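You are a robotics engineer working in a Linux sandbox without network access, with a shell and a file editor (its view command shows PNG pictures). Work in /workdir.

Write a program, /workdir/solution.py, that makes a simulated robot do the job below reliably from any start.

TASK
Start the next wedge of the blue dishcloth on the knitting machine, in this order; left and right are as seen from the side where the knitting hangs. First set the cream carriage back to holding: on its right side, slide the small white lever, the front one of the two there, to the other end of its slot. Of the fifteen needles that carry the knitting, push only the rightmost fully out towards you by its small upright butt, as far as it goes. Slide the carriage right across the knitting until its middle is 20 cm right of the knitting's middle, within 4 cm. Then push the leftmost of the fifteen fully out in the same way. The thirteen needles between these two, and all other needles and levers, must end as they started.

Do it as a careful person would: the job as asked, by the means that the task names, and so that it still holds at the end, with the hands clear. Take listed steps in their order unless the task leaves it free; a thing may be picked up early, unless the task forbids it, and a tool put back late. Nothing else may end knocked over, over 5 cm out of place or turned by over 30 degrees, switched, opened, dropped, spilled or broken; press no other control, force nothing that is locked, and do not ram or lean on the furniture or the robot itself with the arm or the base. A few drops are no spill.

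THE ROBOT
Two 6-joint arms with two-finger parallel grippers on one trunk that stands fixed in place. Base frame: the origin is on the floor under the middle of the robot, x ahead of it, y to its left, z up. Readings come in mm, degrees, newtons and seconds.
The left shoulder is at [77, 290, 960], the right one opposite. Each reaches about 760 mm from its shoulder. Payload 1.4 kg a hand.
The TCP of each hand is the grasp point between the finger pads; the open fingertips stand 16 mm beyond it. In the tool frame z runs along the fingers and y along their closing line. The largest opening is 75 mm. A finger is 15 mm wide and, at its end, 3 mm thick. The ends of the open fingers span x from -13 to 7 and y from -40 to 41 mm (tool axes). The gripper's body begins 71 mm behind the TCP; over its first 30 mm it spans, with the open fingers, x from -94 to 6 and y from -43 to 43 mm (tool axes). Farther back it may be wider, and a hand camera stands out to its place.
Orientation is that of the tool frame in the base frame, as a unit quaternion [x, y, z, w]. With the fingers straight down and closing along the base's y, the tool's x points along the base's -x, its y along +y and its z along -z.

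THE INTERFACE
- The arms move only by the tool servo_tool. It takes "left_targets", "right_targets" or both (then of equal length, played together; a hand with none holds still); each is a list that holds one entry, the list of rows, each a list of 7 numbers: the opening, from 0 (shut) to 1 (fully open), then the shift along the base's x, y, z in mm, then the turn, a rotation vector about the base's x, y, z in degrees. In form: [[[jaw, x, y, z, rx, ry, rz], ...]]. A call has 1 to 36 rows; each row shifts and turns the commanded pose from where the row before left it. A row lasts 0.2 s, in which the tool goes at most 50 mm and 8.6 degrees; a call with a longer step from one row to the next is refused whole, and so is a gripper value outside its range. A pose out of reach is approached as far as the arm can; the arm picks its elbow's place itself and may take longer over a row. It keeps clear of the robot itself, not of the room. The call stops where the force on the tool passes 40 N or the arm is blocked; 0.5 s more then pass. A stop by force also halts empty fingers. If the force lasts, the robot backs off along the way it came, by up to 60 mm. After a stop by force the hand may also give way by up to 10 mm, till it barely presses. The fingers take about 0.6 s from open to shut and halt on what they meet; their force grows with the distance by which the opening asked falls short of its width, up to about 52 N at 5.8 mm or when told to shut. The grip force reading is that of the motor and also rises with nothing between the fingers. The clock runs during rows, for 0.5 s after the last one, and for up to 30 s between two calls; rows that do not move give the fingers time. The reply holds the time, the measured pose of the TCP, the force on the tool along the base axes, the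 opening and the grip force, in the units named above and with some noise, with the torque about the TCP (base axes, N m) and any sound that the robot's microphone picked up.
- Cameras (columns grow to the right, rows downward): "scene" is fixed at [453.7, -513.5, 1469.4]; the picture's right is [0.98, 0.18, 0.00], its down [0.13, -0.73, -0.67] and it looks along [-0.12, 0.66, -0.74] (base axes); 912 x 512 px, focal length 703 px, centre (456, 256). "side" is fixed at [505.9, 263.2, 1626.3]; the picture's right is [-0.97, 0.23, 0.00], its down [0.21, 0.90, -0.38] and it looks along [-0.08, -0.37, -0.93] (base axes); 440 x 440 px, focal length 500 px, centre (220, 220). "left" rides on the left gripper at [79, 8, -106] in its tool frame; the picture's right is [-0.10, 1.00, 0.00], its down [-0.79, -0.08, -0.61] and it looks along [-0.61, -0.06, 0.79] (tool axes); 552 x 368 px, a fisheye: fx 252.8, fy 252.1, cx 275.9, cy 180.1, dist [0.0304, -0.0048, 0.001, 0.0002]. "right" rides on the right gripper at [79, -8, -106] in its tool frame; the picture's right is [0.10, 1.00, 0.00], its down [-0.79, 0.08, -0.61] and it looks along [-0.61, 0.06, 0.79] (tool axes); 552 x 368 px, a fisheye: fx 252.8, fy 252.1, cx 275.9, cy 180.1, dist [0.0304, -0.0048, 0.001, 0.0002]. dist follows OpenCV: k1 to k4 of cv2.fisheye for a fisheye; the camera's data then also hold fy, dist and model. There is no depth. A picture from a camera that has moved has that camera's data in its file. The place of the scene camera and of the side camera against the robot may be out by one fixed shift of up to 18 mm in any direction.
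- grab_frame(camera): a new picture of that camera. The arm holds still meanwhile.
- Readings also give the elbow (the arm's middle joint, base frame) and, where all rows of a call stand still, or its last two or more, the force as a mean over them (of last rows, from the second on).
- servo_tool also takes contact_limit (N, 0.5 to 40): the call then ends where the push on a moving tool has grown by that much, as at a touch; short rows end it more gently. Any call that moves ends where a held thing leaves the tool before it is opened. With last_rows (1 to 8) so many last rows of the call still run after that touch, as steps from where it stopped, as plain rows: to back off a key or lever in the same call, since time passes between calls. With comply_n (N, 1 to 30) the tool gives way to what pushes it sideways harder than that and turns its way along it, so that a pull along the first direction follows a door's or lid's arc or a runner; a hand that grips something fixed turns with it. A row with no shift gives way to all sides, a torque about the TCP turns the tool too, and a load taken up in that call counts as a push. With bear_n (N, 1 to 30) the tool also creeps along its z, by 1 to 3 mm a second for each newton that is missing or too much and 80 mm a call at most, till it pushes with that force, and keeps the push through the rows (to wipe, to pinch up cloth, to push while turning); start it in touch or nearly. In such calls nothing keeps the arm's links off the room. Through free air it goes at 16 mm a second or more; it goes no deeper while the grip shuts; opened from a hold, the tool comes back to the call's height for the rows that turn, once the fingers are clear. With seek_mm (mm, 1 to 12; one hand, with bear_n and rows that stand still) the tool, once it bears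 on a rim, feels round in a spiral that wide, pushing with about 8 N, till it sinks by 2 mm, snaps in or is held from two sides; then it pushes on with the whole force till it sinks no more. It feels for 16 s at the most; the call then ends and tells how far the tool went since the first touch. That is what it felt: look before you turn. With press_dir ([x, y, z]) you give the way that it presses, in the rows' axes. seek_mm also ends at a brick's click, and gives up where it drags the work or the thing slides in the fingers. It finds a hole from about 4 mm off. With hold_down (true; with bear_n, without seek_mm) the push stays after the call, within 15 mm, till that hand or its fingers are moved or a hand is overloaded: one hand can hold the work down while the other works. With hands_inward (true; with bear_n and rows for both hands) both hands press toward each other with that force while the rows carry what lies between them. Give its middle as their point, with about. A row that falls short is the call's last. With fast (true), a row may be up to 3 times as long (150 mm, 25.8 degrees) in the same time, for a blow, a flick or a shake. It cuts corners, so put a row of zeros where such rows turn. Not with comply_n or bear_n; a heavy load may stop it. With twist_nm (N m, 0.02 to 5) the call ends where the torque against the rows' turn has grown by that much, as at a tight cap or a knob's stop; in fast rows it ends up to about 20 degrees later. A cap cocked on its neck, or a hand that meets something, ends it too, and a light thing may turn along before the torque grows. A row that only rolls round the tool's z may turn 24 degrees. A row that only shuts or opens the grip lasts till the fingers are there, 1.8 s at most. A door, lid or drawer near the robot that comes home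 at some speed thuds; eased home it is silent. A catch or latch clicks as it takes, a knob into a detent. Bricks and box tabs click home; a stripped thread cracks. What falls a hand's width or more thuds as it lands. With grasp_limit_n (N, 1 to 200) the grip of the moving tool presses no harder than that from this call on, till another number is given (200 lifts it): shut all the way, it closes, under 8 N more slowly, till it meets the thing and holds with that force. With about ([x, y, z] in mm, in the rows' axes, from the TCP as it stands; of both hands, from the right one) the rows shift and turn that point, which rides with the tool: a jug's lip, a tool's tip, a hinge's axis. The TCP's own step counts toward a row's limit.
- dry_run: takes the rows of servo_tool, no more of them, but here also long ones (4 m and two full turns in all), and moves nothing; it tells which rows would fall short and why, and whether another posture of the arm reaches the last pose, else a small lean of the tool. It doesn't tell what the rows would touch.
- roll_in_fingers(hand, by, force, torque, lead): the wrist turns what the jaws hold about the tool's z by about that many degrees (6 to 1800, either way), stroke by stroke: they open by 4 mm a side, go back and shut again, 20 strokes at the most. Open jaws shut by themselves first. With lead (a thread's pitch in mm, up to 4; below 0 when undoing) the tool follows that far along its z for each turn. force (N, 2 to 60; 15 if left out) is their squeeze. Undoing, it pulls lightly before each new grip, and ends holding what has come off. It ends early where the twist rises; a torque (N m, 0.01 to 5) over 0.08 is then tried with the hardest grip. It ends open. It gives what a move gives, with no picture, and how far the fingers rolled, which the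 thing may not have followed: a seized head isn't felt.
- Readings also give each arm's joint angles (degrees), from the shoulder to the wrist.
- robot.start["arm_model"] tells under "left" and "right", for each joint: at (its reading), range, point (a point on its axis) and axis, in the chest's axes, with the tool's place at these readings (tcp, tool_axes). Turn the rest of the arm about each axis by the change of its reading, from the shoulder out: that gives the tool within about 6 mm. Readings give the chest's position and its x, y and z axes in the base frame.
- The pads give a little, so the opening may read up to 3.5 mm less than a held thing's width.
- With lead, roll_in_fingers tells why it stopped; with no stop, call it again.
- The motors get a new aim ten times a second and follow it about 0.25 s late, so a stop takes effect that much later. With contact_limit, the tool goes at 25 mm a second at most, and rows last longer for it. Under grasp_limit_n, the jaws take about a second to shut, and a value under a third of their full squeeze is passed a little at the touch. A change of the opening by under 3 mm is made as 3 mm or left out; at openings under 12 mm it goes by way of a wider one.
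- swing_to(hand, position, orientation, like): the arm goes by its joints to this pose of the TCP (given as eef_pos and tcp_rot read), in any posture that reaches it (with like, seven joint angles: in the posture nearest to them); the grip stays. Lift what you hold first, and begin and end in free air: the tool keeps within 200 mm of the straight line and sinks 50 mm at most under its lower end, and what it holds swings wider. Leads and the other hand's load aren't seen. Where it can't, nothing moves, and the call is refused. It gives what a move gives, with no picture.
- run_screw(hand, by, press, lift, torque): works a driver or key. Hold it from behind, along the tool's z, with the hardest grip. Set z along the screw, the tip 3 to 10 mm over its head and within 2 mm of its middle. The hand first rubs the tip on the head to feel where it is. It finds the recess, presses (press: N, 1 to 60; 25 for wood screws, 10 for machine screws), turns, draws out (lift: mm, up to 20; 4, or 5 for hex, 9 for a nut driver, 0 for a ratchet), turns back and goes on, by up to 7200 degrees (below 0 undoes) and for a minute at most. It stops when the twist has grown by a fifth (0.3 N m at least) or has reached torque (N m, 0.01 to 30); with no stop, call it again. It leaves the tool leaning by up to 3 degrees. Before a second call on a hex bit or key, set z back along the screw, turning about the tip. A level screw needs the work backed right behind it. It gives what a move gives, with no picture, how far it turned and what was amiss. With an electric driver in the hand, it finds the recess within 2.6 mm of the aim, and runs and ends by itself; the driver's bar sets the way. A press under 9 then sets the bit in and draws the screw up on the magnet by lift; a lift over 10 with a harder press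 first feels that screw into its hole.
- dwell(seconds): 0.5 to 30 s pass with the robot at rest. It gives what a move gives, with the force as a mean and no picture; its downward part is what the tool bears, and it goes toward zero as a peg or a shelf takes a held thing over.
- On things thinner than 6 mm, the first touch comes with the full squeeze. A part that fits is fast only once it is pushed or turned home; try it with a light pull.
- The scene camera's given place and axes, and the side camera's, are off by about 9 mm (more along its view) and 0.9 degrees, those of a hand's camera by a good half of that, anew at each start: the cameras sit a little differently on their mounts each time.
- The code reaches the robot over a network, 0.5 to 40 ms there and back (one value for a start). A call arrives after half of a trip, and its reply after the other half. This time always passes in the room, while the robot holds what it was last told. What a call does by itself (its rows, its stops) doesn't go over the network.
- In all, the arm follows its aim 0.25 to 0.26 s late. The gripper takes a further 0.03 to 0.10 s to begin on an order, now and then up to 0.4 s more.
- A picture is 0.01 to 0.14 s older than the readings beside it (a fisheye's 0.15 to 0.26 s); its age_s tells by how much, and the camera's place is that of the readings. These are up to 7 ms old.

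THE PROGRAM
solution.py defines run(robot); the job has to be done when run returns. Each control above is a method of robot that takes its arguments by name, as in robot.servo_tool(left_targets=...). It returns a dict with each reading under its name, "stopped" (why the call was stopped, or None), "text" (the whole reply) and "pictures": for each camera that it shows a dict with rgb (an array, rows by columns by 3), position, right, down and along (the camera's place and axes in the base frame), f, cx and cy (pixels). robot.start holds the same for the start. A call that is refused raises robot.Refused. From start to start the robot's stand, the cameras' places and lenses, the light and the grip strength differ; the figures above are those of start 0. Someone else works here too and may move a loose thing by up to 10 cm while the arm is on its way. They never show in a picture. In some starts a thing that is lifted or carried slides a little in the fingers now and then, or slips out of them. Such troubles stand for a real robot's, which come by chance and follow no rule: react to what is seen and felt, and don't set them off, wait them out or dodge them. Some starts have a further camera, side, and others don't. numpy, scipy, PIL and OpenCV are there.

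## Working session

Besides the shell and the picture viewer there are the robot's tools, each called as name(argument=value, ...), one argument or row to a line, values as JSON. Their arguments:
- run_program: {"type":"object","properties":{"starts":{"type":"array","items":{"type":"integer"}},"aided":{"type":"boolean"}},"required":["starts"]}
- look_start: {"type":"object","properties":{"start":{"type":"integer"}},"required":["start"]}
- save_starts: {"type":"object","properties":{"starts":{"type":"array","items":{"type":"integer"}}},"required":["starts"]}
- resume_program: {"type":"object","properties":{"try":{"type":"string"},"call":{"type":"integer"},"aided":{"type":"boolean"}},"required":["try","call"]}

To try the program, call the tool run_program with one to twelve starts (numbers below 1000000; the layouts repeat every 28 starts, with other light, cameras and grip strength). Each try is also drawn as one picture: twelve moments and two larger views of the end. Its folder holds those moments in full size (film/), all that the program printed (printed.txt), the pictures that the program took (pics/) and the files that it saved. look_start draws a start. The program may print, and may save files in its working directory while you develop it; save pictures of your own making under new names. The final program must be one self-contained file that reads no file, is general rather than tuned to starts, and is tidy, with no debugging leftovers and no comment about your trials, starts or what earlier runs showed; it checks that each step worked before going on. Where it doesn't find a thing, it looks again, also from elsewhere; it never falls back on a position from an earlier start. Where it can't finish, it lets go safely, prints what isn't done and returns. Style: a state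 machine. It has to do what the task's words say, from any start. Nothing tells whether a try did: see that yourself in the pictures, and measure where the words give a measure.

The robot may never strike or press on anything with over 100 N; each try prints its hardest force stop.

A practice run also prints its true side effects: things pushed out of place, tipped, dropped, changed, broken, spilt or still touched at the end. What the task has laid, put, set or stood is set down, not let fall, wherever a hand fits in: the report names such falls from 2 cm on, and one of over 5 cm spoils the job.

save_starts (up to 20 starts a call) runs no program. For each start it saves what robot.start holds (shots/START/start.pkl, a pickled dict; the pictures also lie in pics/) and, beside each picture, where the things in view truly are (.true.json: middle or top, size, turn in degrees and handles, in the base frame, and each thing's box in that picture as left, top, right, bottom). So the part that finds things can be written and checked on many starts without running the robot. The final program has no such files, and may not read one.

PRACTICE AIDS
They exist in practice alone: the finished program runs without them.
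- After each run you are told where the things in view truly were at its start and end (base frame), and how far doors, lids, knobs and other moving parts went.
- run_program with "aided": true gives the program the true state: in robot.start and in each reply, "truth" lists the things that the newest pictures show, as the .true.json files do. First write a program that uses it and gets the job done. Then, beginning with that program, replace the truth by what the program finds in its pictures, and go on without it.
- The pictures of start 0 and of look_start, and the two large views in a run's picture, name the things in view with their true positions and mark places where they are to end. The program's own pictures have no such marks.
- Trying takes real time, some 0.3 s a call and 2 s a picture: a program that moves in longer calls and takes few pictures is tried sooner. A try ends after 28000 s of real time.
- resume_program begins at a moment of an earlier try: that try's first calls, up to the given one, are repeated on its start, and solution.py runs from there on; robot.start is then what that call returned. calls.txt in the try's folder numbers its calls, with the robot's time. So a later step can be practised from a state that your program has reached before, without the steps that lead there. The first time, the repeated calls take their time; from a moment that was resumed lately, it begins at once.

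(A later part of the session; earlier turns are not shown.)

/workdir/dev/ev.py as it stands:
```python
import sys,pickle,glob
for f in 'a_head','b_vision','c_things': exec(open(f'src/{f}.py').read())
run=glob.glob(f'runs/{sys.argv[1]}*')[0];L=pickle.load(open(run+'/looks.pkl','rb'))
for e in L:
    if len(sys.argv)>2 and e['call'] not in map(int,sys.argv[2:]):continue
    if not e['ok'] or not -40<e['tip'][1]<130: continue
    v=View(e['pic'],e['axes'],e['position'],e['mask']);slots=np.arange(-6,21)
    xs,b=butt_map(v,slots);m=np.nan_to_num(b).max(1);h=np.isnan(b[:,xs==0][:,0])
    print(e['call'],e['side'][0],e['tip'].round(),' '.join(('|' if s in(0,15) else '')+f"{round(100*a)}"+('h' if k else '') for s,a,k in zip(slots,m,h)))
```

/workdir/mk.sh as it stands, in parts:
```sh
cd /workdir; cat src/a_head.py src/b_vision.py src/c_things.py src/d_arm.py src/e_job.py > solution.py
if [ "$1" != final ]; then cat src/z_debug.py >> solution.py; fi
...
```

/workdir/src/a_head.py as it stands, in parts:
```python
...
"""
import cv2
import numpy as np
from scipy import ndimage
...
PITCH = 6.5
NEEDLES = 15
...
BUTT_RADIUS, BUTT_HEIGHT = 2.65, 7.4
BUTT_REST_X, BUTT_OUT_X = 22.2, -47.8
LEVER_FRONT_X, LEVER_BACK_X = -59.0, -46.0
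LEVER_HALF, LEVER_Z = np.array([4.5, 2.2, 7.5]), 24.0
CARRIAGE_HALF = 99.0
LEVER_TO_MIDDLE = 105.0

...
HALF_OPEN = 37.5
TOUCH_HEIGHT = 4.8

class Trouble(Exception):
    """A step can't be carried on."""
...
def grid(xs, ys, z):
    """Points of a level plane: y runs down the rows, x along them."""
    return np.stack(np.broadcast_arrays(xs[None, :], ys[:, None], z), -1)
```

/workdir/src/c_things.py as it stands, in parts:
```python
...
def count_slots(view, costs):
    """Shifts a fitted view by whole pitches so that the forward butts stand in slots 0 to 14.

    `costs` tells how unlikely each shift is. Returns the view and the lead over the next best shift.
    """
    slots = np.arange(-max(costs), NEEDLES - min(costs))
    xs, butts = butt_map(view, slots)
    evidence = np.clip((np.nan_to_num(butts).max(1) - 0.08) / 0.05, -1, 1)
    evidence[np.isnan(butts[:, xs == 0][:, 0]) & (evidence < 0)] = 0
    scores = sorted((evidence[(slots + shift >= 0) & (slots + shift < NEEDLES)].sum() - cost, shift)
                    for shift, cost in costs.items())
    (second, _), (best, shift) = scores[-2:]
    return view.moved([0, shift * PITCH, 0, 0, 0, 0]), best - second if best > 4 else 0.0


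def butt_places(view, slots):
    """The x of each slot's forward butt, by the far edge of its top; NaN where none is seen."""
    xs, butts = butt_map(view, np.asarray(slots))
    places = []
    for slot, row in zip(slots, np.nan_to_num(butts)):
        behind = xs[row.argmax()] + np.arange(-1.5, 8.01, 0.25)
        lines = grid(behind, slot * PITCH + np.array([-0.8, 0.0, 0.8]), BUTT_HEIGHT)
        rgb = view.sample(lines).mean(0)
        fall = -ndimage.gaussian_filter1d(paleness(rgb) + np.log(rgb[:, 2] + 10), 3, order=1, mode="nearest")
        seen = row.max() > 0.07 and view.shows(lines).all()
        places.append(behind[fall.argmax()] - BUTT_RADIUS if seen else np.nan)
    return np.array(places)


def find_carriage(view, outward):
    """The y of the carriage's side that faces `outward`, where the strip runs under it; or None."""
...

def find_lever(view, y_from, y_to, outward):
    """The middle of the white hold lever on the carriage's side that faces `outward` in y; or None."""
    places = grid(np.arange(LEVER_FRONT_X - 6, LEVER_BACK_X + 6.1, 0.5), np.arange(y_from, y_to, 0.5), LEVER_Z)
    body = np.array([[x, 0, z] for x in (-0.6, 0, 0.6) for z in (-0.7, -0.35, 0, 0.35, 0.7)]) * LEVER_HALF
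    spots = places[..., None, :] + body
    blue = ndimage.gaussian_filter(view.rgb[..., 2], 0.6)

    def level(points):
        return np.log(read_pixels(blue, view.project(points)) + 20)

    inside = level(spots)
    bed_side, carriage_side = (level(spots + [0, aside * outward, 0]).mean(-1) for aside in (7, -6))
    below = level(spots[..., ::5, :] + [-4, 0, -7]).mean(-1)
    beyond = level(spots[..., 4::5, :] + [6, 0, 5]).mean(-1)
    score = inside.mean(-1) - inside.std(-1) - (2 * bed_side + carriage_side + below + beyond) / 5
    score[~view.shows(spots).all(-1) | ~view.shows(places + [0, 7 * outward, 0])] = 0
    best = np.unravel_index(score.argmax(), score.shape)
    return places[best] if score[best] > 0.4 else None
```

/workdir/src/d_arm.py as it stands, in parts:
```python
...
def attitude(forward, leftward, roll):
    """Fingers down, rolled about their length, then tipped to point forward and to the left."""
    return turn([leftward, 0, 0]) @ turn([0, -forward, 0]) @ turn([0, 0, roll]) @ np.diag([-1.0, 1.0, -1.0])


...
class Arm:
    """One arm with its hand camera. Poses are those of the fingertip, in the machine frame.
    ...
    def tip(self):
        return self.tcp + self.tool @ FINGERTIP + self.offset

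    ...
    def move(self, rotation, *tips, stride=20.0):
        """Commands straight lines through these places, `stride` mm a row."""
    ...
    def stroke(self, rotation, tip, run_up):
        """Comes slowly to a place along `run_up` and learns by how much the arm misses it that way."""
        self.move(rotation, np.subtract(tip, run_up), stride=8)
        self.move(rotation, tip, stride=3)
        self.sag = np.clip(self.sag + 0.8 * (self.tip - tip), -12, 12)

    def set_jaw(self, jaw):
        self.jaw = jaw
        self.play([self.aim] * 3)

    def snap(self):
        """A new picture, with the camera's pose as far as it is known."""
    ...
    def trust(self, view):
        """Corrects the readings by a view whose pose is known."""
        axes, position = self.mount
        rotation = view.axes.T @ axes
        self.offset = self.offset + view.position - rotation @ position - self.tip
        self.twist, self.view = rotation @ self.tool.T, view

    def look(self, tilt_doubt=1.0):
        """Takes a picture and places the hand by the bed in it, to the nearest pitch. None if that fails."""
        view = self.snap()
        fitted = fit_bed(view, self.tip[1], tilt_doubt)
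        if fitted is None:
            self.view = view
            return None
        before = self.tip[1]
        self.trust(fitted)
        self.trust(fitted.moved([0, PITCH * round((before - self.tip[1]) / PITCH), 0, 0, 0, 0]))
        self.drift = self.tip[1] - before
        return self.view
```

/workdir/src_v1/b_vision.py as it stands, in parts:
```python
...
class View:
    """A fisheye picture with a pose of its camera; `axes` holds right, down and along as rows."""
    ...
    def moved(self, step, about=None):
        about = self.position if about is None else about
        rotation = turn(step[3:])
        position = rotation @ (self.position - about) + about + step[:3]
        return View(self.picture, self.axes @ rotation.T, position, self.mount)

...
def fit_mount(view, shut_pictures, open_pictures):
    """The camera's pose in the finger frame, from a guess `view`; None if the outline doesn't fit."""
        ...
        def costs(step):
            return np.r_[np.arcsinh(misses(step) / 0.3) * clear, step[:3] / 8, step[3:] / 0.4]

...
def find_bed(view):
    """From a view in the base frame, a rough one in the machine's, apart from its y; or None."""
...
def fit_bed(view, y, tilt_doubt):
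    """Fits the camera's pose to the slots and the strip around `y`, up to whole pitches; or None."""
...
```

```bash
cd /workdir; python dev/ev.py 010_start2 | sed -n '5p;8,12p;16p'; python dev/ev.py 010_start1 | tail -32; python dev/ev.py 010_start0 | tail -5
```

```text
15 r [-24.  -9.  44.] 5h 9h 2 1 -2 -4 |20 23 23 23 24 23 25 28 31 28 38 37 34 0h 0h |0h 0h 0h 0h 0h 0h
36 r [ 8. -3. 23.] 2 9 5 4 5 4 |23 24 21 20 21 20 25 22 28 20 30 39 0h 0h 0h |0h 0h 0h 0h 0h 0h
39 r [ 8.  1. 16.] 3h 6 4 4 6 5 |21 23 22 19 19 19 22 23 30 22 39 37 42 0h 0h |0h 0h 0h 0h 0h 0h
42 r [8. 2. 5.] 0h 5h 3h 3h 4 5 |22 25 23 20 16 16 22 26 30 30 36 34 39 0h 0h |0h 0h 0h 0h 0h 0h
45 r [7. 1. 5.] 0h 7h 3h 4h 5h 5 |23 25 22 22 19 18 22 28 29 30 34 34 37 0h 0h |0h 0h 0h 0h 0h 0h
48 r [8. 2. 5.] 1h 5h 3h 3h 4 5 |21 25 24 20 16 19 20 26 30 30 37 35 40 0h 0h |0h 0h 0h 0h 0h 0h
60 r [-23. -22.  37.] 4h 4 0 0 -4 -9 |27 25 26 28 25 25 29 32 29 25 33 0h 0h 0h 0h |0h 0h 0h 0h 0h 0h
11 r [-31. -10.  46.] 6h 4h 5 0 -1 -1 |-3 27 29 28 29 30 26 27 28 26 23 33 36 0h 0h |0h 0h 0h 0h 0h 0h
13 r [-40. -23.  60.] 1 0 2 -2 -3 -5 |-4 24 27 27 26 22 26 26 25 25 23 38 0h 0h 0h |0h 0h 0h 0h 0h 0h
15 r [-22. -20.  45.] 2h 1 -3 -7 -5 -7 |24 26 28 29 29 27 27 32 29 24 34 34h 0h 0h 0h |0h 0h 0h 0h 0h 0h
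18 r [-76.  96.  68.] 0h 0h 0h 0h 0h 0h |0h 0h 3h 5h 4h 2h 1h 0h 0h 0h 7h 12h 2h 3h 10h |-8 -5 -8 -8 -5 -8
33 r [-26.  -5.  50.] 4h 5h 0h -1 -3 -5 |22 18 23 25 20 23 28 27 22 26 39 39 34 35 0h |0h 0h 0h 0h 0h 0h
36 r [ 6. -2. 22.] 2 4 4 3 2 2 |19 22 20 19 22 24 23 26 26 23 29 38 41 0h 0h |0h 0h 0h 0h 0h 0h
39 r [ 9.  1. 18.] 2h 8 4 3 3 4 |22 23 22 19 20 21 24 26 23 24 32 35 43 0h 0h |0h 0h 0h 0h 0h 0h
42 r [6. 2. 5.] 2h 5h 2h 3h 3h 4h |19 21 21 20 21 19 24 29 32 31 41 39 41 0h 0h |0h 0h 0h 0h 0h 0h
45 r [10.  2.  5.] 2h 6h 2h 3h 4 3 |23 22 21 20 21 20 25 28 33 28 40 36 41 0h 0h |0h 0h 0h 0h 0h 0h
47 r [7. 2. 6.] 2h 4h 3h 3h 3h 3 |23 22 19 19 18 19 26 29 33 30 37 43 41 0h 0h |0h 0h 0h 0h 0h 0h
49 r [-4.  2.  5.] 2h 7h 3h 4h 3h 3h |24h 22 26 28 29 27 29 31 32 30 47 45 37 38 0h |0h 0h 0h 0h 0h 0h
51 r [-13.   2.   5.] 2h 5h 5h 4h 3h 3h |20 29 29 26 25 23 27 28 29 29 42 42 37 35 0h |0h 0h 0h 0h 0h 0h
53 r [-42.   1.   6.] 2 8 4 4 3 3 |8 28 25 24 23 22 26 26 28 25 38 36 36 34 31 |0 0h 0h 0h 0h 0h
56 r [-23.  -5.  46.] 5h 8h 1h 0 -2 -3 |25 20 22 24 24 25 27 30 27 29 43 40 38 34 0h |0h 0h 0h 0h 0h 0h
80 l [-25.  99.  51.] 0h 0h 0h 0h 0h 0h |0h 27 26 24 23 23 28 29 28 28 27 27 28 26 24 |-7 -3 -2 0 4 2
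85 l [-70.  -7.  57.] 5 4 6 0 -1 27 |17 19 17 16 19 17 10 17 18 28 30 1h 0h 0h 0h |0h 0h 0h 0h 0h 0h
91 l [-24. 106.  44.] 0h 0h 0h 0h 0h 0h |0h 0h 0h 30 23 25 27 30 28 23 32 37 28 26 28 |-7 -5 -1 -2 4h 2h
94 l [-77. -20.  48.] 3h 0h 0h 0h 0h 28h |24h 26h 23h 24h 16h 3h 2h 0h 2h 0h 0h 0h 0h 0h 0h |0h 0h 0h 0h 0h 0h
97 l [-24. 102.  46.] 0h 0h 0h 0h 0h 0h |0h 0h 29 24 23 23 28 27 31 27 33 31 36 27 21 |-7 -4 -1 1 5h 2h
100 l [ 9. 94. 22.] 0h 0h 0h 0h 0h 0h |0h 0h 0h 30 20 21 26 26 28 24 38 35 32 34 27 |2 4 3 3 2 1
103 l [ 8. 90. 17.] 0h 0h 0h 0h 0h 0h |0h 0h 26h 29 23 24 28 24 28 26 34 35 33 29 29 |2 4 3 3 5 1
106 l [ 7. 90.  5.] 0h 0h 0h 0h 0h 0h |0h 0h 29 23 28 31 30 30 26 23 25 36 29 36 34 |3 3 3 3h 5h 2h
108 l [ 8. 89.  5.] 0h 0h 0h 0h 0h 0h |0h 0h 28 24 26 29 31 32 28 21 20 23 26 33 33 |3 3 4 2h 6h 2h
110 l [-4. 89.  5.] 0h 0h 0h 0h 0h 0h |0h 25h 30 27 29 30 28 31 30 29 35 34 25 23 29h |3h 4h 3h 3h 6h 1h
112 l [-13.  89.   5.] 0h 0h 0h 0h 0h 0h |0h 30 25 25 25 26 29 27 28 24 35 33 32 29 24 |0h 1h 3h 3h 6h 2h
114 l [-43.  89.   7.] 0h 0h 0h 0h 0h 2 |2 25 24 24 22 22 24 26 24 21 28 27 25 26 6 |2 3 5 2 2 0h
117 l [-22.  96.  44.] 0h 0h 0h 0h 0h 0h |0h 28 26 24 26 28 28 26 26 27 36 32 26 28 30 |-4 -1 0 1 5 10
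119 l [-21. 100.  43.] 0h 0h 0h 0h 0h 0h |0h 0h 29 25 25 26 29 28 31 23 32 29 21 16 29 |-4 -2 0 2h 3 5
121 l [-26.  65.  49.] 0h 0h 0 0 0 -3 |24 26 25 27 25 26 26 23 21 22 19 24 36 32h 29h |15h 13h 8h 8h 8h 5h
123 l [-14. 110.  32.] 0h 0h 0h 0h 0h 0h |0h 0h 0h 0h 28 23 26 30 28 28 33 32 33 24 31 |-6 -4 -3 1 3h 2h
125 l [-33.  42.  42.] 0 -2 3 4 3 -3 |26 30 30 28 28 26 24 27 29 3h 5h 4h 7h 12h 33h |22h 10h 8h 9h 4h 4h
127 l [-37.  93.  65.] 0h 0h 0h 0h 0h 0h |1 25 25 26 27 28 25 24 29 26 31 29 24 20 32 |-4 -1 0 0 2h 4h
110 l [-14.  90.   5.] 0h 0h 0h 0h 0h 0h |0h 25 22 23 23 22 28 25 26 20 38 39 33 36 22 |3h 3h 4h 4h 6h 4h
112 l [-46.  92.   5.] 0h 0h 0h 0h 0h 2 |3 23 22 21 21 21 24 23 23 20 28 34 28 29 7 |4 6 5 6 7 1h
115 l [-24.  95.  48.] 0h 0h 0h 0h 0h 0h |0h 26 24 22 22 24 25 26 27 25 37 37 22 26 28 |-6 -2 0 3 5 5
117 l [-22.  99.  49.] 0h 0h 0h 0h 0h 0h |0h 0h 27 22 22 21 27 26 25 20 34 33 30 27 32 |-8 -4 0 1 7 6
119 l [-29.  66.  51.] 0h 0h 0 0 0 -6 |23 26 24 24 21 24 26 25 24 21 28 29 30 29h 27h |8h 5h 5h 3h 9h 5h
```

```bash
cd /workdir; python - <<'E'
s=open('src/c_things.py').read()
a=s.index("    evidence = np.clip((np.nan_to_num(butts).max(1)");b=s.index("    (second, _), (best, shift)")
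s=s[:a]+'''    evidence = np.nan_to_num(np.clip((butts - BUTT_CONTRAST) / 0.05, -1, 1))
    at_work, anywhere = evidence[:, abs(xs) <= 2].max(1), evidence.max(1)
    scores = []
    for shift, cost in costs.items():
        first, last = max(costs) - shift, max(costs) - shift + NEEDLES - 1
        scores.append((anywhere[first] + at_work[first + 1:last].sum() + anywhere[last] - cost, shift))
    (second, _), (best, shift) = sorted(scores)[-2:]
    return view.moved([0, shift * PITCH, 0, 0, 0, 0]) if best > max(4, second + 0.5) else None
'''+s[s.index("\n\ndef butt_places"):]
s=s.replace("`costs` tells how unlikely each shift is. Returns the view and the lead over the next best shift.","`costs` tells how unlikely each shift is. None if no shift stands out.")
s=s.replace("seen = row.max() > 0.07 and","seen = row.max() > BUTT_CONTRAST and")
s=s.replace('''def find_lever(view, y_from, y_to, outward):
    """The middle of the white hold lever on the carriage's side that faces `outward` in y; or None."""
    places = grid(np.arange(LEVER_FRONT_X - 6, LEVER_BACK_X + 6.1, 0.5), np.arange(y_from, y_to, 0.5), LEVER_Z)''','''def find_lever(view, side):
    """The middle of the white hold lever on the carriage's right side, which is at y = `side`; or None."""
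    xs = np.arange(LEVER_FRONT_X - 6, LEVER_BACK_X + 6.1, 0.5)
    places = grid(xs, side - LEVER_STANDS_OUT + np.arange(-5, 5.1, 0.5), LEVER_Z)''')
s=s.replace("[0, aside * outward, 0]).mean(-1) for aside in (7, -6))","[0, aside, 0]).mean(-1) for aside in (-7, 6))").replace("places + [0, 7 * outward, 0]","places + [0, -7, 0]")
open('src/c_things.py','w').write(s)

s=open('src/a_head.py').read()
s=s.replace("import cv2\n","from enum import Enum\n\nimport cv2\n")
s=s.replace("BUTT_REST_X, BUTT_OUT_X = 22.2, -47.8","BUTT_OUT_X = -47.5\nBUTT_CONTRAST = 0.125")
s=s.replace("CARRIAGE_HALF = 99.0\nLEVER_TO_MIDDLE = 105.0","LEVER_STANDS_OUT = 12.5\nCARRIAGE_HALF = 91.0")
s=s.replace("TOUCH_HEIGHT = 4.8","TOUCH_HEIGHT = 5.0")
open('src/a_head.py','w').write(s)

s=open('src/d_arm.py').read()
a=s.index("    def look(self")
s=s[:a]+'''    def look(self, tilt_doubt=1.0):
        """Takes a picture and places the hand by the bed in it, to the nearest pitch. False if that fails."""
        self.view, before = self.snap(), self.tip[1]
        fitted = fit_bed(self.view, before, tilt_doubt) or fit_bed(self.view, self.view.position[1], tilt_doubt)
        if fitted is None:
            return False
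        self.trust(fitted)
        self.trust(fitted.moved([0, PITCH * round((before - self.tip[1]) / PITCH), 0, 0, 0, 0]))
        return True

    def sight(self, doubt=4.0, tilt_doubt=1.0):
        """Places the hand by the bed and by the row of butts; its y may have been `doubt` mm off."""
        before, reach = self.tip[1], int(3 * doubt / PITCH) + 1
        if not self.look(tilt_doubt):
            return False
        drifts = {shift: self.tip[1] - before + shift * PITCH for shift in range(-reach, reach + 1)}
        counted = count_slots(self.view, {shift: (drift / doubt) ** 2 / 4 for shift, drift in drifts.items()})
        if counted:
            self.trust(counted)
        return counted is not None

    def gauge(self, rotation, places):
        """Finds the fingertip in the hand's camera, from pictures against changing backgrounds."""
        pictures = {0.0: [], 1.0: []}
        for jaw in (1.0, 0.0, 1.0, 0.0):
            self.set_jaw(jaw)
            for place in places:
                self.move(rotation, place)
                self.look(3.0)
                pictures[jaw].append(self.view.picture)
            places = places[::-1]
            mount = None if jaw else fit_mount(View(self.view.picture, *self.mount), pictures[0.0], pictures[1.0])
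            if mount is not None:
                self.mount = mount
                self.trust(self.view)
                return
        raise Trouble(f"the {self.side} camera doesn't make out its fingers")

    def let_go(self, *steps):
        """Takes the load off the fingers where they are, then goes on by these steps from there."""
        here = self.tip
        self.move(self.rotation, here, *(here + step for step in steps), stride=8)


'''
open('src/d_arm.py','w').write(s)
E
cat > src/e_job.py <<'E'
# ------------------------------------------------------------------------------------------ the job

UPRIGHT = attitude(10, 0, 0)
AT_NEEDLE = {"right": attitude(26, 9, -75), "left": attitude(26, -9, 75)}
AT_LEVER = attitude(35, 34, -48)
AT_CARRIAGE = attitude(28, -42, 30)
END_SLOT = {"right": 0, "left": NEEDLES - 1}
INWARD = {"right": 1, "left": -1}
CARRIAGE_GOAL = (NEEDLES - 1) * PITCH / 2 - 200
OVERLAP = 1.4       # how far the finger's edge reaches past the middle of the end butt
CARRIAGE_LAG = 18   # how far the soft arm trails its command while it pushes the carriage
TRIES = 3


class State(Enum):
    FIND_MACHINE = "find the knitting machine"
    BRING_RIGHT_HAND = "bring the right hand to the bed"
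    SET_LEVER = "set the right hold lever"
    PUSH_RIGHT_NEEDLE = "push out the rightmost needle"
    BRING_LEFT_HAND = "bring the left hand to the carriage"
    SLIDE_CARRIAGE = "slide the carriage across"
    PUSH_LEFT_NEEDLE = "push out the leftmost needle"
    CHECK_ROW = "check the row of needles"
    DONE = "done"


def by_end_butt(arm, x, inward, z):
    """A place by the butt at this hand's end of the row, `inward` mm towards the row's middle."""
    return np.array([x, END_SLOT[arm.side] * PITCH + INWARD[arm.side] * inward, z], float)


def see_butts(arm, slots):
    """The x of these slots' butts, from as many places as it takes."""
    places = np.full(len(slots), np.nan)
    for vantage in ((-25, -10, 45), (0, 30, 45), (-15, -20, 35), (-5, 12, 55), (5, 50, 40)):
        arm.move(AT_NEEDLE[arm.side], by_end_butt(arm, *vantage))
        if arm.sight(10.0, 3.0):
            places = np.where(np.isnan(places), butt_places(arm.view, slots), places)
            if not np.isnan(places).any():
                return places
    raise Trouble("the needles' butts were not all found")


def land_behind_butt(arm, butt):
    """Sets the fingertip on the bed behind the end butt, clear of its neighbour. False if it won't."""
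    rotation, run_up = AT_NEEDLE[arm.side], [0, 5 * INWARD[arm.side], -18]
    for height in (24, 17):
        arm.stroke(rotation, by_end_butt(arm, butt + 8, OVERLAP, height), run_up)
        if not arm.sight():
            return False
    spot = by_end_butt(arm, butt + 8, OVERLAP, TOUCH_HEIGHT)
    for _ in range(6):
        arm.stroke(rotation, spot, run_up)
        if not arm.sight():
            return False
        if np.all(abs(arm.tip - spot) < [2.8, 1.0, 2.5]):
            return True
    return False


def push_needle(arm):
    """Pushes the needle at this hand's end of the row by its butt, till it is seen to be fully out."""
    for _ in range(4):
        butt, = see_butts(arm, [END_SLOT[arm.side]])
        if butt < BUTT_OUT_X + 1.5:
            return
        if land_behind_butt(arm, butt):
            path = [(butt, OVERLAP, 1), (butt - 12, OVERLAP, 0), (BUTT_OUT_X - 12, OVERLAP + 4, 0)]
            for place in path:
                arm.move(AT_NEEDLE[arm.side], by_end_butt(arm, *place), stride=3)
                arm.look()
        arm.let_go([1, 0, 25])
    raise Trouble(f"the {arm.side} needle was not seen to be out")


class Job:
    """Each state does a step, checks it and returns the next state. A state can be run again."""

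    def __init__(self, robot):
        self.left, self.right = Arm(robot, "left"), Arm(robot, "right")
        self.at_work, self.carriage_y = None, None

    def see_carriage(self, arm, rotation, outward, vantages):
        """Looks from one place after the other; yields the y of the carriage's side wherever it is seen."""
        for vantage in vantages:
            arm.move(rotation, vantage)
            side = find_carriage(arm.view, outward) if arm.look(3.0) else None
            if side is not None:
                self.carriage_y = side - outward * CARRIAGE_HALF
                yield side

    def see_lever(self):
        side = self.carriage_y - CARRIAGE_HALF
        vantages = [-75, side - 50, 52], [-70, side - 65, 58], [-85, side - 42, 60]
        for side in self.see_carriage(self.right, AT_LEVER, -1, vantages):
            lever = find_lever(self.right.view, side)
            if lever is not None:
                return lever
        raise Trouble("the hold lever was not found")

    def find_machine(self):
        arm = self.right
        self.left.move(UPRIGHT, [260, 400, 1000])
        for place in ([400, -70, 930], [400, -170, 950], [360, 10, 980], [330, -70, 1000]):
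            arm.move(AT_NEEDLE["right"], place)
            view = find_bed(arm.snap())
            view = view and fit_bed(view, view.position[1] - 30, 5.0)
            view = view and count_slots(view, dict.fromkeys(range(-50, 51), 0.0))
            if view:
                arm.trust(view)
                return State.BRING_RIGHT_HAND
        raise Trouble("the needle bed and its row of butts were not seen")

    def bring_right_hand(self):
        arm = self.at_work = self.right
        arm.gauge(AT_NEEDLE["right"], [[-38, -25, 62], [-28, -10, 52]])
        see_butts(arm, [0])
        return State.SET_LEVER

    def set_lever(self):
        arm = self.right
        if next(self.see_carriage(arm, AT_LEVER, -1, ([-75, y, 80] for y in (60, 120, 180, 10))), None) is None:
            raise Trouble("the carriage's right side was not found")
        for _ in range(4):
            x, y, _ = self.see_lever()
            if x > (LEVER_FRONT_X + 3 * LEVER_BACK_X) / 4:
                arm.move(AT_LEVER, [-75, y - 80, 72])
                return State.PUSH_RIGHT_NEEDLE
            arm.move(AT_LEVER, [x - 25, y - 20, LEVER_Z + 6], stride=8)
            for aside in (-6, 1.5):
                arm.stroke(AT_LEVER, [x - 15, y + aside, LEVER_Z + 2], [8, 6, 0])
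            arm.move(AT_LEVER, [x - 5, y + 1.5, LEVER_Z + 2], [x + 5, y + 2.5, LEVER_Z + 8],
                     [LEVER_BACK_X + 6, y + 3.5, LEVER_Z + 10], stride=3)
            arm.let_go([-4, -2, 0], [-12, -15, 8])
        raise Trouble("the hold lever was not seen to go over")

    def push_right_needle(self):
        push_needle(self.right)
        self.clear_hand()
        return State.BRING_LEFT_HAND

    def bring_left_hand(self):
        arm, side = self.left, self.carriage_y + CARRIAGE_HALF
        if arm.view is None:
            arm.offset = self.right.offset
        self.at_work = arm
        arm.move(AT_CARRIAGE, [-190, side + 85, 150])
        side = next(self.see_carriage(arm, AT_CARRIAGE, 1, ([-110, side + y, 100] for y in (75, 40, 130))), None)
        if side is None:
            raise Trouble("the carriage's left side was not found")
        arm.gauge(AT_CARRIAGE, [[-100, side + 80, 80], [-85, side + 65, 62]])
        return State.SLIDE_CARRIAGE

    def slide_carriage(self):
        arm = self.left
        for _ in range(4):
            side = self.carriage_y + CARRIAGE_HALF
            vantages = [-70, side + 65, 65], [-60, side + 85, 70], [-80, side + 50, 75]
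            for _ in self.see_carriage(arm, AT_CARRIAGE, 1, vantages):
                if self.carriage_y > CARRIAGE_GOAL + 60 or arm.sight(10.0):
                    break
            else:
                raise Trouble("the carriage's left side was not found")
            side = find_carriage(arm.view, 1) or self.carriage_y + CARRIAGE_HALF
            self.carriage_y = side - CARRIAGE_HALF
            log('CARRIAGE', self.carriage_y)
            if self.carriage_y < CARRIAGE_GOAL - 35:
                raise Trouble("the carriage stands too far to the right")
            if self.carriage_y < CARRIAGE_GOAL + 20:
                return State.PUSH_LEFT_NEEDLE
            arm.move(AT_CARRIAGE, [-110, side + 30, 26])
            arm.move(AT_CARRIAGE, [-114, side + 8, 25], [-120, CARRIAGE_GOAL + CARRIAGE_HALF - CARRIAGE_LAG, 27], stride=8)
            self.carriage_y = arm.tip[1] + 8 - CARRIAGE_HALF
            arm.let_go([0, 25, 5])
        raise Trouble("the carriage was not seen to get to its place")

    def push_left_needle(self):
        push_needle(self.left)
        return State.CHECK_ROW

    def check_row(self):
        wanted = np.r_[BUTT_OUT_X, np.zeros(NEEDLES - 2), BUTT_OUT_X]
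        wrong = np.flatnonzero(abs(see_butts(self.left, range(NEEDLES)) - wanted) > 2.5)
        if len(wrong):
            raise Trouble(f"counted from the right, needles {(wrong + 1).tolist()} are out of place")
        return State.DONE

    def clear_hand(self):
        """Takes the working hand up and back, out of the way of the carriage and the yarn."""
        arm = self.at_work
        if arm is self.right:
            arm.move(arm.rotation, [arm.tip[0], arm.tip[1], 75], [-60, -15, 80], [-200, -60, 130])
            arm.move(UPRIGHT, [-290, -230, 190])
        elif arm is self.left:
            arm.move(arm.rotation, [arm.tip[0], arm.tip[1], 75], [-220, arm.tip[1] + 110, 130])
        self.at_work = None


def run(robot):
    job, state, tries = Job(robot), State.FIND_MACHINE, 0
    try:
        while state is not State.DONE and tries < TRIES:
            try:
                state, tries = getattr(job, state.name.lower())(), 0
            except (Trouble, robot.Refused) as trouble:
                print(f"Failed to {state.value}: {trouble}")
                tries += 1
                if job.at_work:
                    job.at_work.let_go([0, 0, max(0.0, 60 - job.at_work.tip[2])])
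        job.clear_hand()
    except (Trouble, robot.Refused) as trouble:
        print("The hand could not be taken clear:", trouble)
    left_undone = list(State)[list(State).index(state):-1]
    print("Not done: " + "; ".join(step.value for step in left_undone) if left_undone else "The next wedge is started.")


E
cat > src/z_debug.py <<'E'
# ---- development only
import pickle, traceback
np.set_printoptions(precision=1, suppress=True, linewidth=220)
LOG=[];LINES=[]
def log(*a): LINES.append(' '.join(str(x) for x in a))
def add(*a): LINES[-1]+=' '+' '.join(str(x) for x in a)
_move,_look,_sight,_run=Arm.move,Arm.look,Arm.sight,run
def _m(s,rotation,*tips,**kw):
    try:_move(s,rotation,*tips,**kw)
    finally: log(f'#{CALLS[0]}',s.side[0],'to',np.array(tips[-1],float),'miss',s.tip-tips[-1],'sag',s.sag)
def _l(s,*a,**kw):
    b=s.tip;v=_look(s,*a,**kw)
    add('| look',s.tip if v else 'FAILED','jump',s.tip-b)
    LOG.append(dict(call=CALLS[0],side=s.side,ok=v,pic=s.view.picture,axes=s.view.axes,position=s.view.position,mount=s.mount,mask=s.view.mount,tip=s.tip,rot=s.rotation))
    return v
def _s(s,*a,**kw):
    r=_sight(s,*a,**kw);d=s.tip[1]-LOG[-1]['tip'][1]
    LOG[-1].update(position=s.view.position,tip=s.tip)
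    if not r or abs(d)>1: add('sight',r or 'UNDECIDED',round(d,1))
    return r
Arm.move,Arm.look,Arm.sight=_m,_l,_s
def _wrap(name):
    f=globals()[name]
    def g(*a,**kw):
        r=f(*a,**kw)
        if name=='land_behind_butt': log('LANDED',r,a[0].side,a[0].tip-by_end_butt(a[0],0,0,0))
        elif name=='fit_mount': log('MOUNT',r and (r[1],round(np.linalg.norm(r[1]),1)))
        else: log(name.upper(),r if r is None else np.round(r,1))
        return r
    globals()[name]=g
for _n in 'find_lever find_carriage butt_places land_behind_butt fit_mount'.split(): _wrap(_n)
CALLS=[0]
class _R:
    def __init__(s,r): s.r=r;s.start=r.start;s.Refused=r.Refused
    def __getattr__(s,n):
        def f(**kw):
            CALLS[0]+=1;return getattr(s.r,n)(**kw)
        return f
def run(robot):
    try:_run(_R(robot))
    except Exception: log(traceback.format_exc());print(traceback.format_exc())
    pickle.dump(LOG,open('looks.pkl','wb'));open('log.txt','w').write('\n'.join(' '.join(l.split()) for l in LINES)+'\n')
E
sh mk.sh
```

```text
(no output)
```

run_program(
  starts=[2,3,4,5],
)

```text
start 2: the program ran to its end; ended at 165 s after 106 calls; force stops 0; side effects: none; picture: runs/011_start2/film.png
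truly, at the start (base frame, mm): right hold lever middle [524.0, 147.0, 805.0], slid to 13.0 (shut 0.0, open 13.0); first left needle middle [533.0, -47.0, 795.0], slid to 22.2 (shut 0.0, open 70.0); carriage middle [494.0, 226.0, 813.0], slid to -276.0 (shut -440.0, open 440.0); fifteenth left needle middle [533.0, 44.0, 795.0], slid to 22.5 (shut 0.0, open 70.0); stitch dial middle [501.0, 226.0, 834.0], turned to 120.0 degrees (shut 0.0, open 240.0); knitting middle [457.0, -2.0, 756.0], its own corners [[449.0, 25.0, 718.0], [458.0, -53.0, 745.0], [458.0, -50.0, 781.0], [458.0, 46.0, 781.0]], 20% lying open; second left needle middle [533.0, -40.0, 795.0], slid to 22.2 (shut 0.0, open 70.0); third left needle middle [533.0, -34.0, 795.0], slid to 22.2 (shut 0.0, open 70.0); carriage handle middle [537.0, 226.0, 861.0], turned to 0.0 degrees (shut 0.0, open 80.0); fourth left needle middle [533.0, -27.0, 795.0], slid to 22.2 (shut 0.0, open 70.0); twelfth right needle middle [556.0, -125.0, 795.0], slid to 0.0 (shut 0.0, open 70.0); thirteenth right needle middle [556.0, -131.0, 795.0], slid to 0.0 (shut 0.0, open 70.0); eleventh right needle middle [556.0, -118.0, 795.0], slid to 0.0 (shut 0.0, open 70.0); fourteenth right needle middle [556.0, -138.0, 795.0], slid to 0.0 (shut 0.0, open 70.0); tenth right needle middle [556.0, -112.0, 795.0], slid to 0.0 (shut 0.0, open 70.0); fifteenth right needle middle [556.0, -144.0, 795.0], slid to 0.0 (shut 0.0, open 70.0)
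truly, at the end (base frame, mm): first left needle middle [486.0, -47.0, 795.0], slid to 69.5 (shut 0.0, open 70.0); carriage middle [494.0, -213.0, 813.0], slid to 162.4 (shut -440.0, open 440.0); fifteenth left needle middle [486.0, 44.0, 795.0], slid to 69.5 (shut 0.0, open 70.0); fifteenth left needle latch middle [421.0, 44.0, 790.0], turned to 16.2 degrees (shut 14.0, open 172.0); eleventh left needle latch middle [468.0, 18.0, 790.0], turned to 17.0 degrees (shut 14.0, open 172.0); tenth left needle latch middle [468.0, 12.0, 790.0], turned to 16.9 degrees (shut 14.0, open 172.0); ninth left needle latch middle [468.0, 5.0, 790.0], turned to 16.4 degrees (shut 14.0, open 172.0); eighth left needle latch middle [468.0, -1.0, 790.0], turned to 17.1 degrees (shut 14.0, open 172.0); seventh left needle latch middle [468.0, -8.0, 790.0], turned to 17.0 degrees (shut 14.0, open 172.0); sixth left needle latch middle [468.0, -14.0, 790.0], turned to 14.6 degrees (shut 14.0, open 172.0); fifth left needle latch middle [468.0, -21.0, 790.0], turned to 16.4 degrees (shut 14.0, open 172.0); first left needle latch middle [430.0, -47.0, 790.0], turned to 169.6 degrees (shut 14.0, open 172.0); fourth left needle latch middle [468.0, -27.0, 790.0], turned to 16.4 degrees (shut 14.0, open 172.0); knitting middle [457.0, -2.0, 756.0], its own corners [[449.0, 25.0, 718.0], [458.0, -53.0, 745.0], [458.0, -50.0, 781.0], [458.0, 46.0, 781.0]], 20% lying open; third left needle latch middle [468.0, -34.0, 790.0], turned to 16.4 degrees (shut 14.0, open 172.0); fourteenth left needle middle [533.0, 38.0, 795.0], slid to 22.1 (shut 0.0, open 70.0)
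truly, parts that move: right hold lever slides from 0 (shut) to 13 (open) mm: 13 at the start, -0 to 13 on the way, 0 at the end; first left needle slides from 0 (shut) to 70 (open) mm: 22.2 at the start, 22.2 to 69.5 on the way, 69.5 at the end; carriage slides from -440 (shut) to 440 (open) mm: -276 at the start, -276.2 to 162.4 on the way, 162.4 at the end; fifteenth left needle slides from 0 (shut) to 70 (open) mm: 22.5 at the start, 15.7 to 69.5 on the way, 69.5 at the end; stitch dial turns from 0 (shut) to 240 (open) degrees: 120 at the start, 120 to 120 on the way, 120 at the end; second left needle slides from 0 (shut) to 70 (open) mm: 22.2 at the start, 22.1 to 22.2 on the way, 22.1 at the end; third left needle slides from 0 (shut) to 70 (open) mm: 22.2 at the start, 22.2 to 22.2 on the way, 22.2 at the end; carriage handle turns from 0 (shut) to 80 (open) degrees: 0 at the start, 0 to 0 on the way, 0 at the end
The next wedge is started.

start 3: the program ran to its end; ended at 161 s after 106 calls; force stops 0; side effects: none; picture: runs/011_start3/film.png
truly, at the start (base frame, mm): carriage middle [544.0, 226.0, 813.0], slid to -276.0 (shut -440.0, open 440.0); knitting middle [507.0, -2.0, 756.0], its own corners [[499.0, 25.0, 718.0], [508.0, -53.0, 745.0], [508.0, -50.0, 781.0], [508.0, 46.0, 781.0]], 20% lying open; cast-on comb middle [506.0, -30.0, 720.0], turned -90.0 degrees; comb's hanging weight middle [508.0, -35.0, 668.0], turned -99.0 degrees; counter trip lever middle [676.0, -141.0, 813.0], turned to 0.0 degrees (shut 0.0, open 62.0); yarn over the mast middle [631.0, 35.0, 1200.0]; sixty-eighth left needle middle [606.0, 389.0, 795.0], slid to 0.0 (shut 0.0, open 70.0); sixty-seventh left needle middle [606.0, 382.0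, 795.0], slid to 0.0 (shut 0.0, open 70.0); stitch dial middle [551.0, 226.0, 834.0], turned to 120.0 degrees (shut 0.0, open 240.0); sixty-fifth left needle middle [606.0, 369.0, 795.0], slid to 0.0 (shut 0.0, open 70.0); left hold lever middle [587.0, 304.0, 805.0], slid to 0.0 (shut 0.0, open 13.0); sixty-fourth left needle middle [606.0, 363.0, 795.0], slid to 0.0 (shut 0.0, open 70.0); sixty-third left needle middle [606.0, 356.0, 795.0], slid to 0.0 (shut 0.0, open 70.0); sixty-second left needle middle [606.0, 350.0, 795.0], slid to 0.0 (shut 0.0, open 70.0); sixty-first left needle middle [606.0, 343.0, 795.0], slid to 0.0 (shut 0.0, open 70.0); left slip lever middle [613.0, 324.0, 816.0], slid to 0.0 (shut 0.0, open 13.0)
truly, at the end (base frame, mm): first left needle middle [536.0, -47.0, 795.0], slid to 69.4 (shut 0.0, open 70.0); carriage middle [544.0, -196.0, 813.0], slid to 145.5 (shut -440.0, open 440.0); fifteenth left needle middle [536.0, 44.0, 795.0], slid to 69.5 (shut 0.0, open 70.0); fifteenth left needle latch middle [471.0, 44.0, 790.0], turned to 15.6 degrees (shut 14.0, open 172.0); tenth left needle latch middle [518.0, 12.0, 790.0], turned to 17.0 degrees (shut 14.0, open 172.0); ninth left needle latch middle [518.0, 5.0, 790.0], turned to 16.4 degrees (shut 14.0, open 172.0); eighth left needle latch middle [518.0, -1.0, 790.0], turned to 17.2 degrees (shut 14.0, open 172.0); seventh left needle latch middle [518.0, -8.0, 790.0], turned to 17.0 degrees (shut 14.0, open 172.0); sixth left needle latch middle [518.0, -14.0, 790.0], turned to 14.7 degrees (shut 14.0, open 172.0); fifth left needle latch middle [518.0, -21.0, 790.0], turned to 16.4 degrees (shut 14.0, open 172.0); first left needle latch middle [480.0, -47.0, 790.0], turned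 to 169.6 degrees (shut 14.0, open 172.0); fourth left needle latch middle [518.0, -27.0, 790.0], turned to 16.4 degrees (shut 14.0, open 172.0); fourteenth left needle middle [583.0, 38.0, 795.0], slid to 22.2 (shut 0.0, open 70.0); knitting middle [507.0, -2.0, 756.0], its own corners [[499.0, 25.0, 718.0], [508.0, -53.0, 745.0], [508.0, -50.0, 781.0], [508.0, 46.0, 781.0]], 20% lying open; third left needle latch middle [518.0, -34.0, 790.0], turned to 16.9 degrees (shut 14.0, open 172.0); thirteenth left needle middle [583.0, 31.0, 795.0], slid to 22.2 (shut 0.0, open 70.0)
truly, parts that move: carriage slides from -440 (shut) to 440 (open) mm: -276 at the start, -276.2 to 145.5 on the way, 145.5 at the end; counter trip lever turns from 0 (shut) to 62 (open) degrees: 0 at the start, 0 to 0 on the way, 0 at the end; sixty-eighth left needle slides from 0 (shut) to 70 (open) mm: 0 at the start, 0 to 0 on the way, 0 at the end; sixty-seventh left needle slides from 0 (shut) to 70 (open) mm: 0 at the start, 0 to 0 on the way, 0 at the end; stitch dial turns from 0 (shut) to 240 (open) degrees: 120 at the start, 120 to 120 on the way, 120 at the end; sixty-fifth left needle slides from 0 (shut) to 70 (open) mm: 0 at the start, 0 to 0 on the way, 0 at the end; left hold lever slides from 0 (shut) to 13 (open) mm: 0 at the start, 0 to 0 on the way, 0 at the end; sixty-fourth left needle slides from 0 (shut) to 70 (open) mm: 0 at the start, 0 to 0 on the way, 0 at the end
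The next wedge is started.

start 4: the program ran to its end; ended at 177 s after 120 calls; force stops 0; side effects: none; picture: runs/011_start4/film.png
truly, at the start (base frame, mm): right hold lever middle [524.0, 197.0, 805.0], slid to 13.0 (shut 0.0, open 13.0); first left needle middle [533.0, 3.0, 795.0], slid to 22.2 (shut 0.0, open 70.0); carriage middle [494.0, 276.0, 813.0], slid to -276.0 (shut -440.0, open 440.0); stitch dial middle [501.0, 276.0, 834.0], turned to 120.0 degrees (shut 0.0, open 240.0); carriage handle middle [537.0, 276.0, 861.0], turned to 0.0 degrees (shut 0.0, open 80.0); left hold lever middle [537.0, 354.0, 805.0], slid to 0.0 (shut 0.0, open 13.0); right slip lever middle [563.0, 177.0, 816.0], slid to 0.0 (shut 0.0, open 13.0); sixteenth left needle middle [556.0, 101.0, 795.0], slid to 0.0 (shut 0.0, open 70.0); knitting middle [457.0, 48.0, 756.0], its own corners [[449.0, 75.0, 718.0], [458.0, -3.0, 745.0], [458.0, 0.0, 781.0], [458.0, 96.0, 781.0]], 20% lying open; cast-on comb middle [456.0, 20.0, 720.0], turned -90.0 degrees; twelfth right needle middle [556.0, -75.0, 795.0], slid to 0.0 (shut 0.0, open 70.0); eleventh right needle middle [556.0, -68.0, 795.0], slid to 0.0 (shut 0.0, open 70.0); thirteenth right needle middle [556.0, -81.0, 795.0], slid to 0.0 (shut 0.0, open 70.0); tenth right needle middle [556.0, -62.0, 795.0], slid to 0.0 (shut 0.0, open 70.0); fourteenth right needle middle [556.0, -88.0, 795.0], slid to 0.0 (shut 0.0, open 70.0); ninth right needle middle [556.0, -55.0, 795.0], slid to 0.0 (shut 0.0, open 70.0)
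truly, at the end (base frame, mm): first left needle middle [486.0, 3.0, 795.0], slid to 69.5 (shut 0.0, open 70.0); carriage middle [494.0, -163.0, 813.0], slid to 162.7 (shut -440.0, open 440.0); fifteenth left needle middle [486.0, 94.0, 795.0], slid to 69.5 (shut 0.0, open 70.0); fifteenth left needle latch middle [421.0, 94.0, 790.0], turned to 16.2 degrees (shut 14.0, open 172.0); eleventh left needle latch middle [468.0, 68.0, 790.0], turned to 16.9 degrees (shut 14.0, open 172.0); tenth left needle latch middle [468.0, 62.0, 790.0], turned to 17.1 degrees (shut 14.0, open 172.0); ninth left needle latch middle [468.0, 55.0, 790.0], turned to 16.4 degrees (shut 14.0, open 172.0); eighth left needle latch middle [468.0, 49.0, 790.0], turned to 17.1 degrees (shut 14.0, open 172.0); seventh left needle latch middle [468.0, 42.0, 790.0], turned to 16.9 degrees (shut 14.0, open 172.0); sixth left needle latch middle [468.0, 36.0, 790.0], turned to 16.4 degrees (shut 14.0, open 172.0); fifth left needle latch middle [468.0, 29.0, 790.0], turned to 14.7 degrees (shut 14.0, open 172.0); first left needle latch middle [430.0, 3.0, 790.0], turned to 169.6 degrees (shut 14.0, open 172.0); fourth left needle latch middle [468.0, 23.0, 790.0], turned to 16.4 degrees (shut 14.0, open 172.0); fourteenth left needle middle [533.0, 88.0, 795.0], slid to 22.2 (shut 0.0, open 70.0); knitting middle [457.0, 48.0, 756.0], its own corners [[449.0, 75.0, 718.0], [458.0, -3.0, 745.0], [458.0, 0.0, 781.0], [458.0, 96.0, 781.0]], 20% lying open; third left needle latch middle [468.0, 16.0, 790.0], turned to 16.9 degrees (shut 14.0, open 172.0)
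truly, parts that move: right hold lever slides from 0 (shut) to 13 (open) mm: 13 at the start, -0 to 13 on the way, 0 at the end; first left needle slides from 0 (shut) to 70 (open) mm: 22.2 at the start, 22.2 to 69.5 on the way, 69.5 at the end; carriage slides from -440 (shut) to 440 (open) mm: -276 at the start, -276.2 to 162.7 on the way, 162.7 at the end; stitch dial turns from 0 (shut) to 240 (open) degrees: 120 at the start, 120 to 120 on the way, 120 at the end; carriage handle turns from 0 (shut) to 80 (open) degrees: 0 at the start, 0 to 0 on the way, 0 at the end; left hold lever slides from 0 (shut) to 13 (open) mm: 0 at the start, 0 to 0 on the way, 0 at the end; right slip lever slides from 0 (shut) to 13 (open) mm: 0 at the start, 0 to 0 on the way, 0 at the end; sixteenth left needle slides from 0 (shut) to 70 (open) mm: 0 at the start, 0 to 0 on the way, 0 at the end
The next wedge is started.

start 5: the program ran to its end; ended at 142 s after 97 calls; force stops 0; side effects: needle L14 was changed; needle L13 was changed; needle L12 was changed; needle L11 was changed; needle L10 was changed; needle L9 was changed; picture: runs/011_start5/film.png
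truly, at the start (base frame, mm): right hold lever middle [524.0, 147.0, 805.0], slid to 13.0 (shut 0.0, open 13.0); first left needle middle [533.0, -47.0, 795.0], slid to 22.2 (shut 0.0, open 70.0); carriage middle [494.0, 226.0, 813.0], slid to -276.0 (shut -440.0, open 440.0); fifteenth left needle middle [533.0, 44.0, 795.0], slid to 22.5 (shut 0.0, open 70.0); stitch dial middle [501.0, 226.0, 834.0], turned to 120.0 degrees (shut 0.0, open 240.0); carriage handle middle [537.0, 226.0, 861.0], turned to 0.0 degrees (shut 0.0, open 80.0); left hold lever middle [537.0, 304.0, 805.0], slid to 0.0 (shut 0.0, open 13.0); right slip lever middle [563.0, 127.0, 816.0], slid to 0.0 (shut 0.0, open 13.0); nineteenth left needle middle [556.0, 70.0, 795.0], slid to 0.0 (shut 0.0, open 70.0); fourteenth left needle middle [533.0, 38.0, 795.0], slid to 22.2 (shut 0.0, open 70.0); eighteenth left needle middle [556.0, 64.0, 795.0], slid to 0.0 (shut 0.0, open 70.0); thirteenth left needle middle [533.0, 31.0, 795.0], slid to 22.2 (shut 0.0, open 70.0); seventeenth left needle middle [556.0, 57.0, 795.0], slid to 0.0 (shut 0.0, open 70.0); twelfth left needle middle [533.0, 25.0, 795.0], slid to 22.2 (shut 0.0, open 70.0); sixteenth left needle middle [556.0, 51.0, 795.0], slid to 0.0 (shut 0.0, open 70.0); knitting middle [457.0, -2.0, 756.0], its own corners [[449.0, 25.0, 718.0], [458.0, -53.0, 745.0], [458.0, -50.0, 781.0], [458.0, 46.0, 781.0]], 20% lying open
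truly, at the end (base frame, mm): right hold lever middle [537.0, -69.0, 805.0], slid to 0.0 (shut 0.0, open 13.0); first left needle middle [486.0, -47.0, 795.0], slid to 69.5 (shut 0.0, open 70.0); carriage middle [494.0, 10.0, 813.0], slid to -60.2 (shut -440.0, open 440.0); fifteenth left needle middle [531.0, 44.0, 795.0], slid to 24.4 (shut 0.0, open 70.0); stitch dial middle [501.0, 10.0, 834.0], turned to 121.1 degrees (shut 0.0, open 240.0); carriage handle middle [537.0, 10.0, 861.0], turned to 0.1 degrees (shut 0.0, open 80.0); twelfth left needle middle [512.0, 25.0, 795.0], slid to 43.8 (shut 0.0, open 70.0); eleventh left needle middle [512.0, 18.0, 795.0], slid to 43.8 (shut 0.0, open 70.0); thirteenth left needle middle [517.0, 31.0, 795.0], slid to 38.5 (shut 0.0, open 70.0); tenth left needle middle [512.0, 12.0, 795.0], slid to 43.8 (shut 0.0, open 70.0); left hold lever middle [537.0, 89.0, 805.0], slid to 0.0 (shut 0.0, open 13.0); fourteenth left needle middle [524.0, 38.0, 795.0], slid to 31.4 (shut 0.0, open 70.0); ninth left needle middle [513.0, 5.0, 795.0], slid to 42.7 (shut 0.0, open 70.0); eighth left needle middle [519.0, -1.0, 795.0], slid to 36.2 (shut 0.0, open 70.0); seventh left needle middle [526.0, -8.0, 795.0], slid to 29.7 (shut 0.0, open 70.0); left slip lever middle [563.0, 109.0, 816.0], slid to 0.0 (shut 0.0, open 13.0)
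truly, parts that move: right hold lever slides from 0 (shut) to 13 (open) mm: 13 at the start, -0 to 13 on the way, 0 at the end; first left needle slides from 0 (shut) to 70 (open) mm: 22.2 at the start, 22.2 to 69.5 on the way, 69.5 at the end; carriage slides from -440 (shut) to 440 (open) mm: -276 at the start, -276.1 to -59.5 on the way, -60.2 at the end; fifteenth left needle slides from 0 (shut) to 70 (open) mm: 22.5 at the start, 22.5 to 24.5 on the way, 24.4 at the end; stitch dial turns from 0 (shut) to 240 (open) degrees: 120 at the start, 120 to 121.1 on the way, 121.1 at the end; carriage handle turns from 0 (shut) to 80 (open) degrees: 0 at the start, 0 to 0.1 on the way, 0.1 at the end; left hold lever slides from 0 (shut) to 13 (open) mm: 0 at the start, 0 to 0 on the way, 0 at the end; right slip lever slides from 0 (shut) to 13 (open) mm: 0 at the start, 0 to 0 on the way, 0 at the end
Failed to slide the carriage across: the carriage's left side was not found
Failed to slide the carriage across: the carriage's left side was not found
Failed to slide the carriage across: the carriage's left side was not found
Not done: slide the carriage across; push out the leftmost needle; check the row of needles
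```

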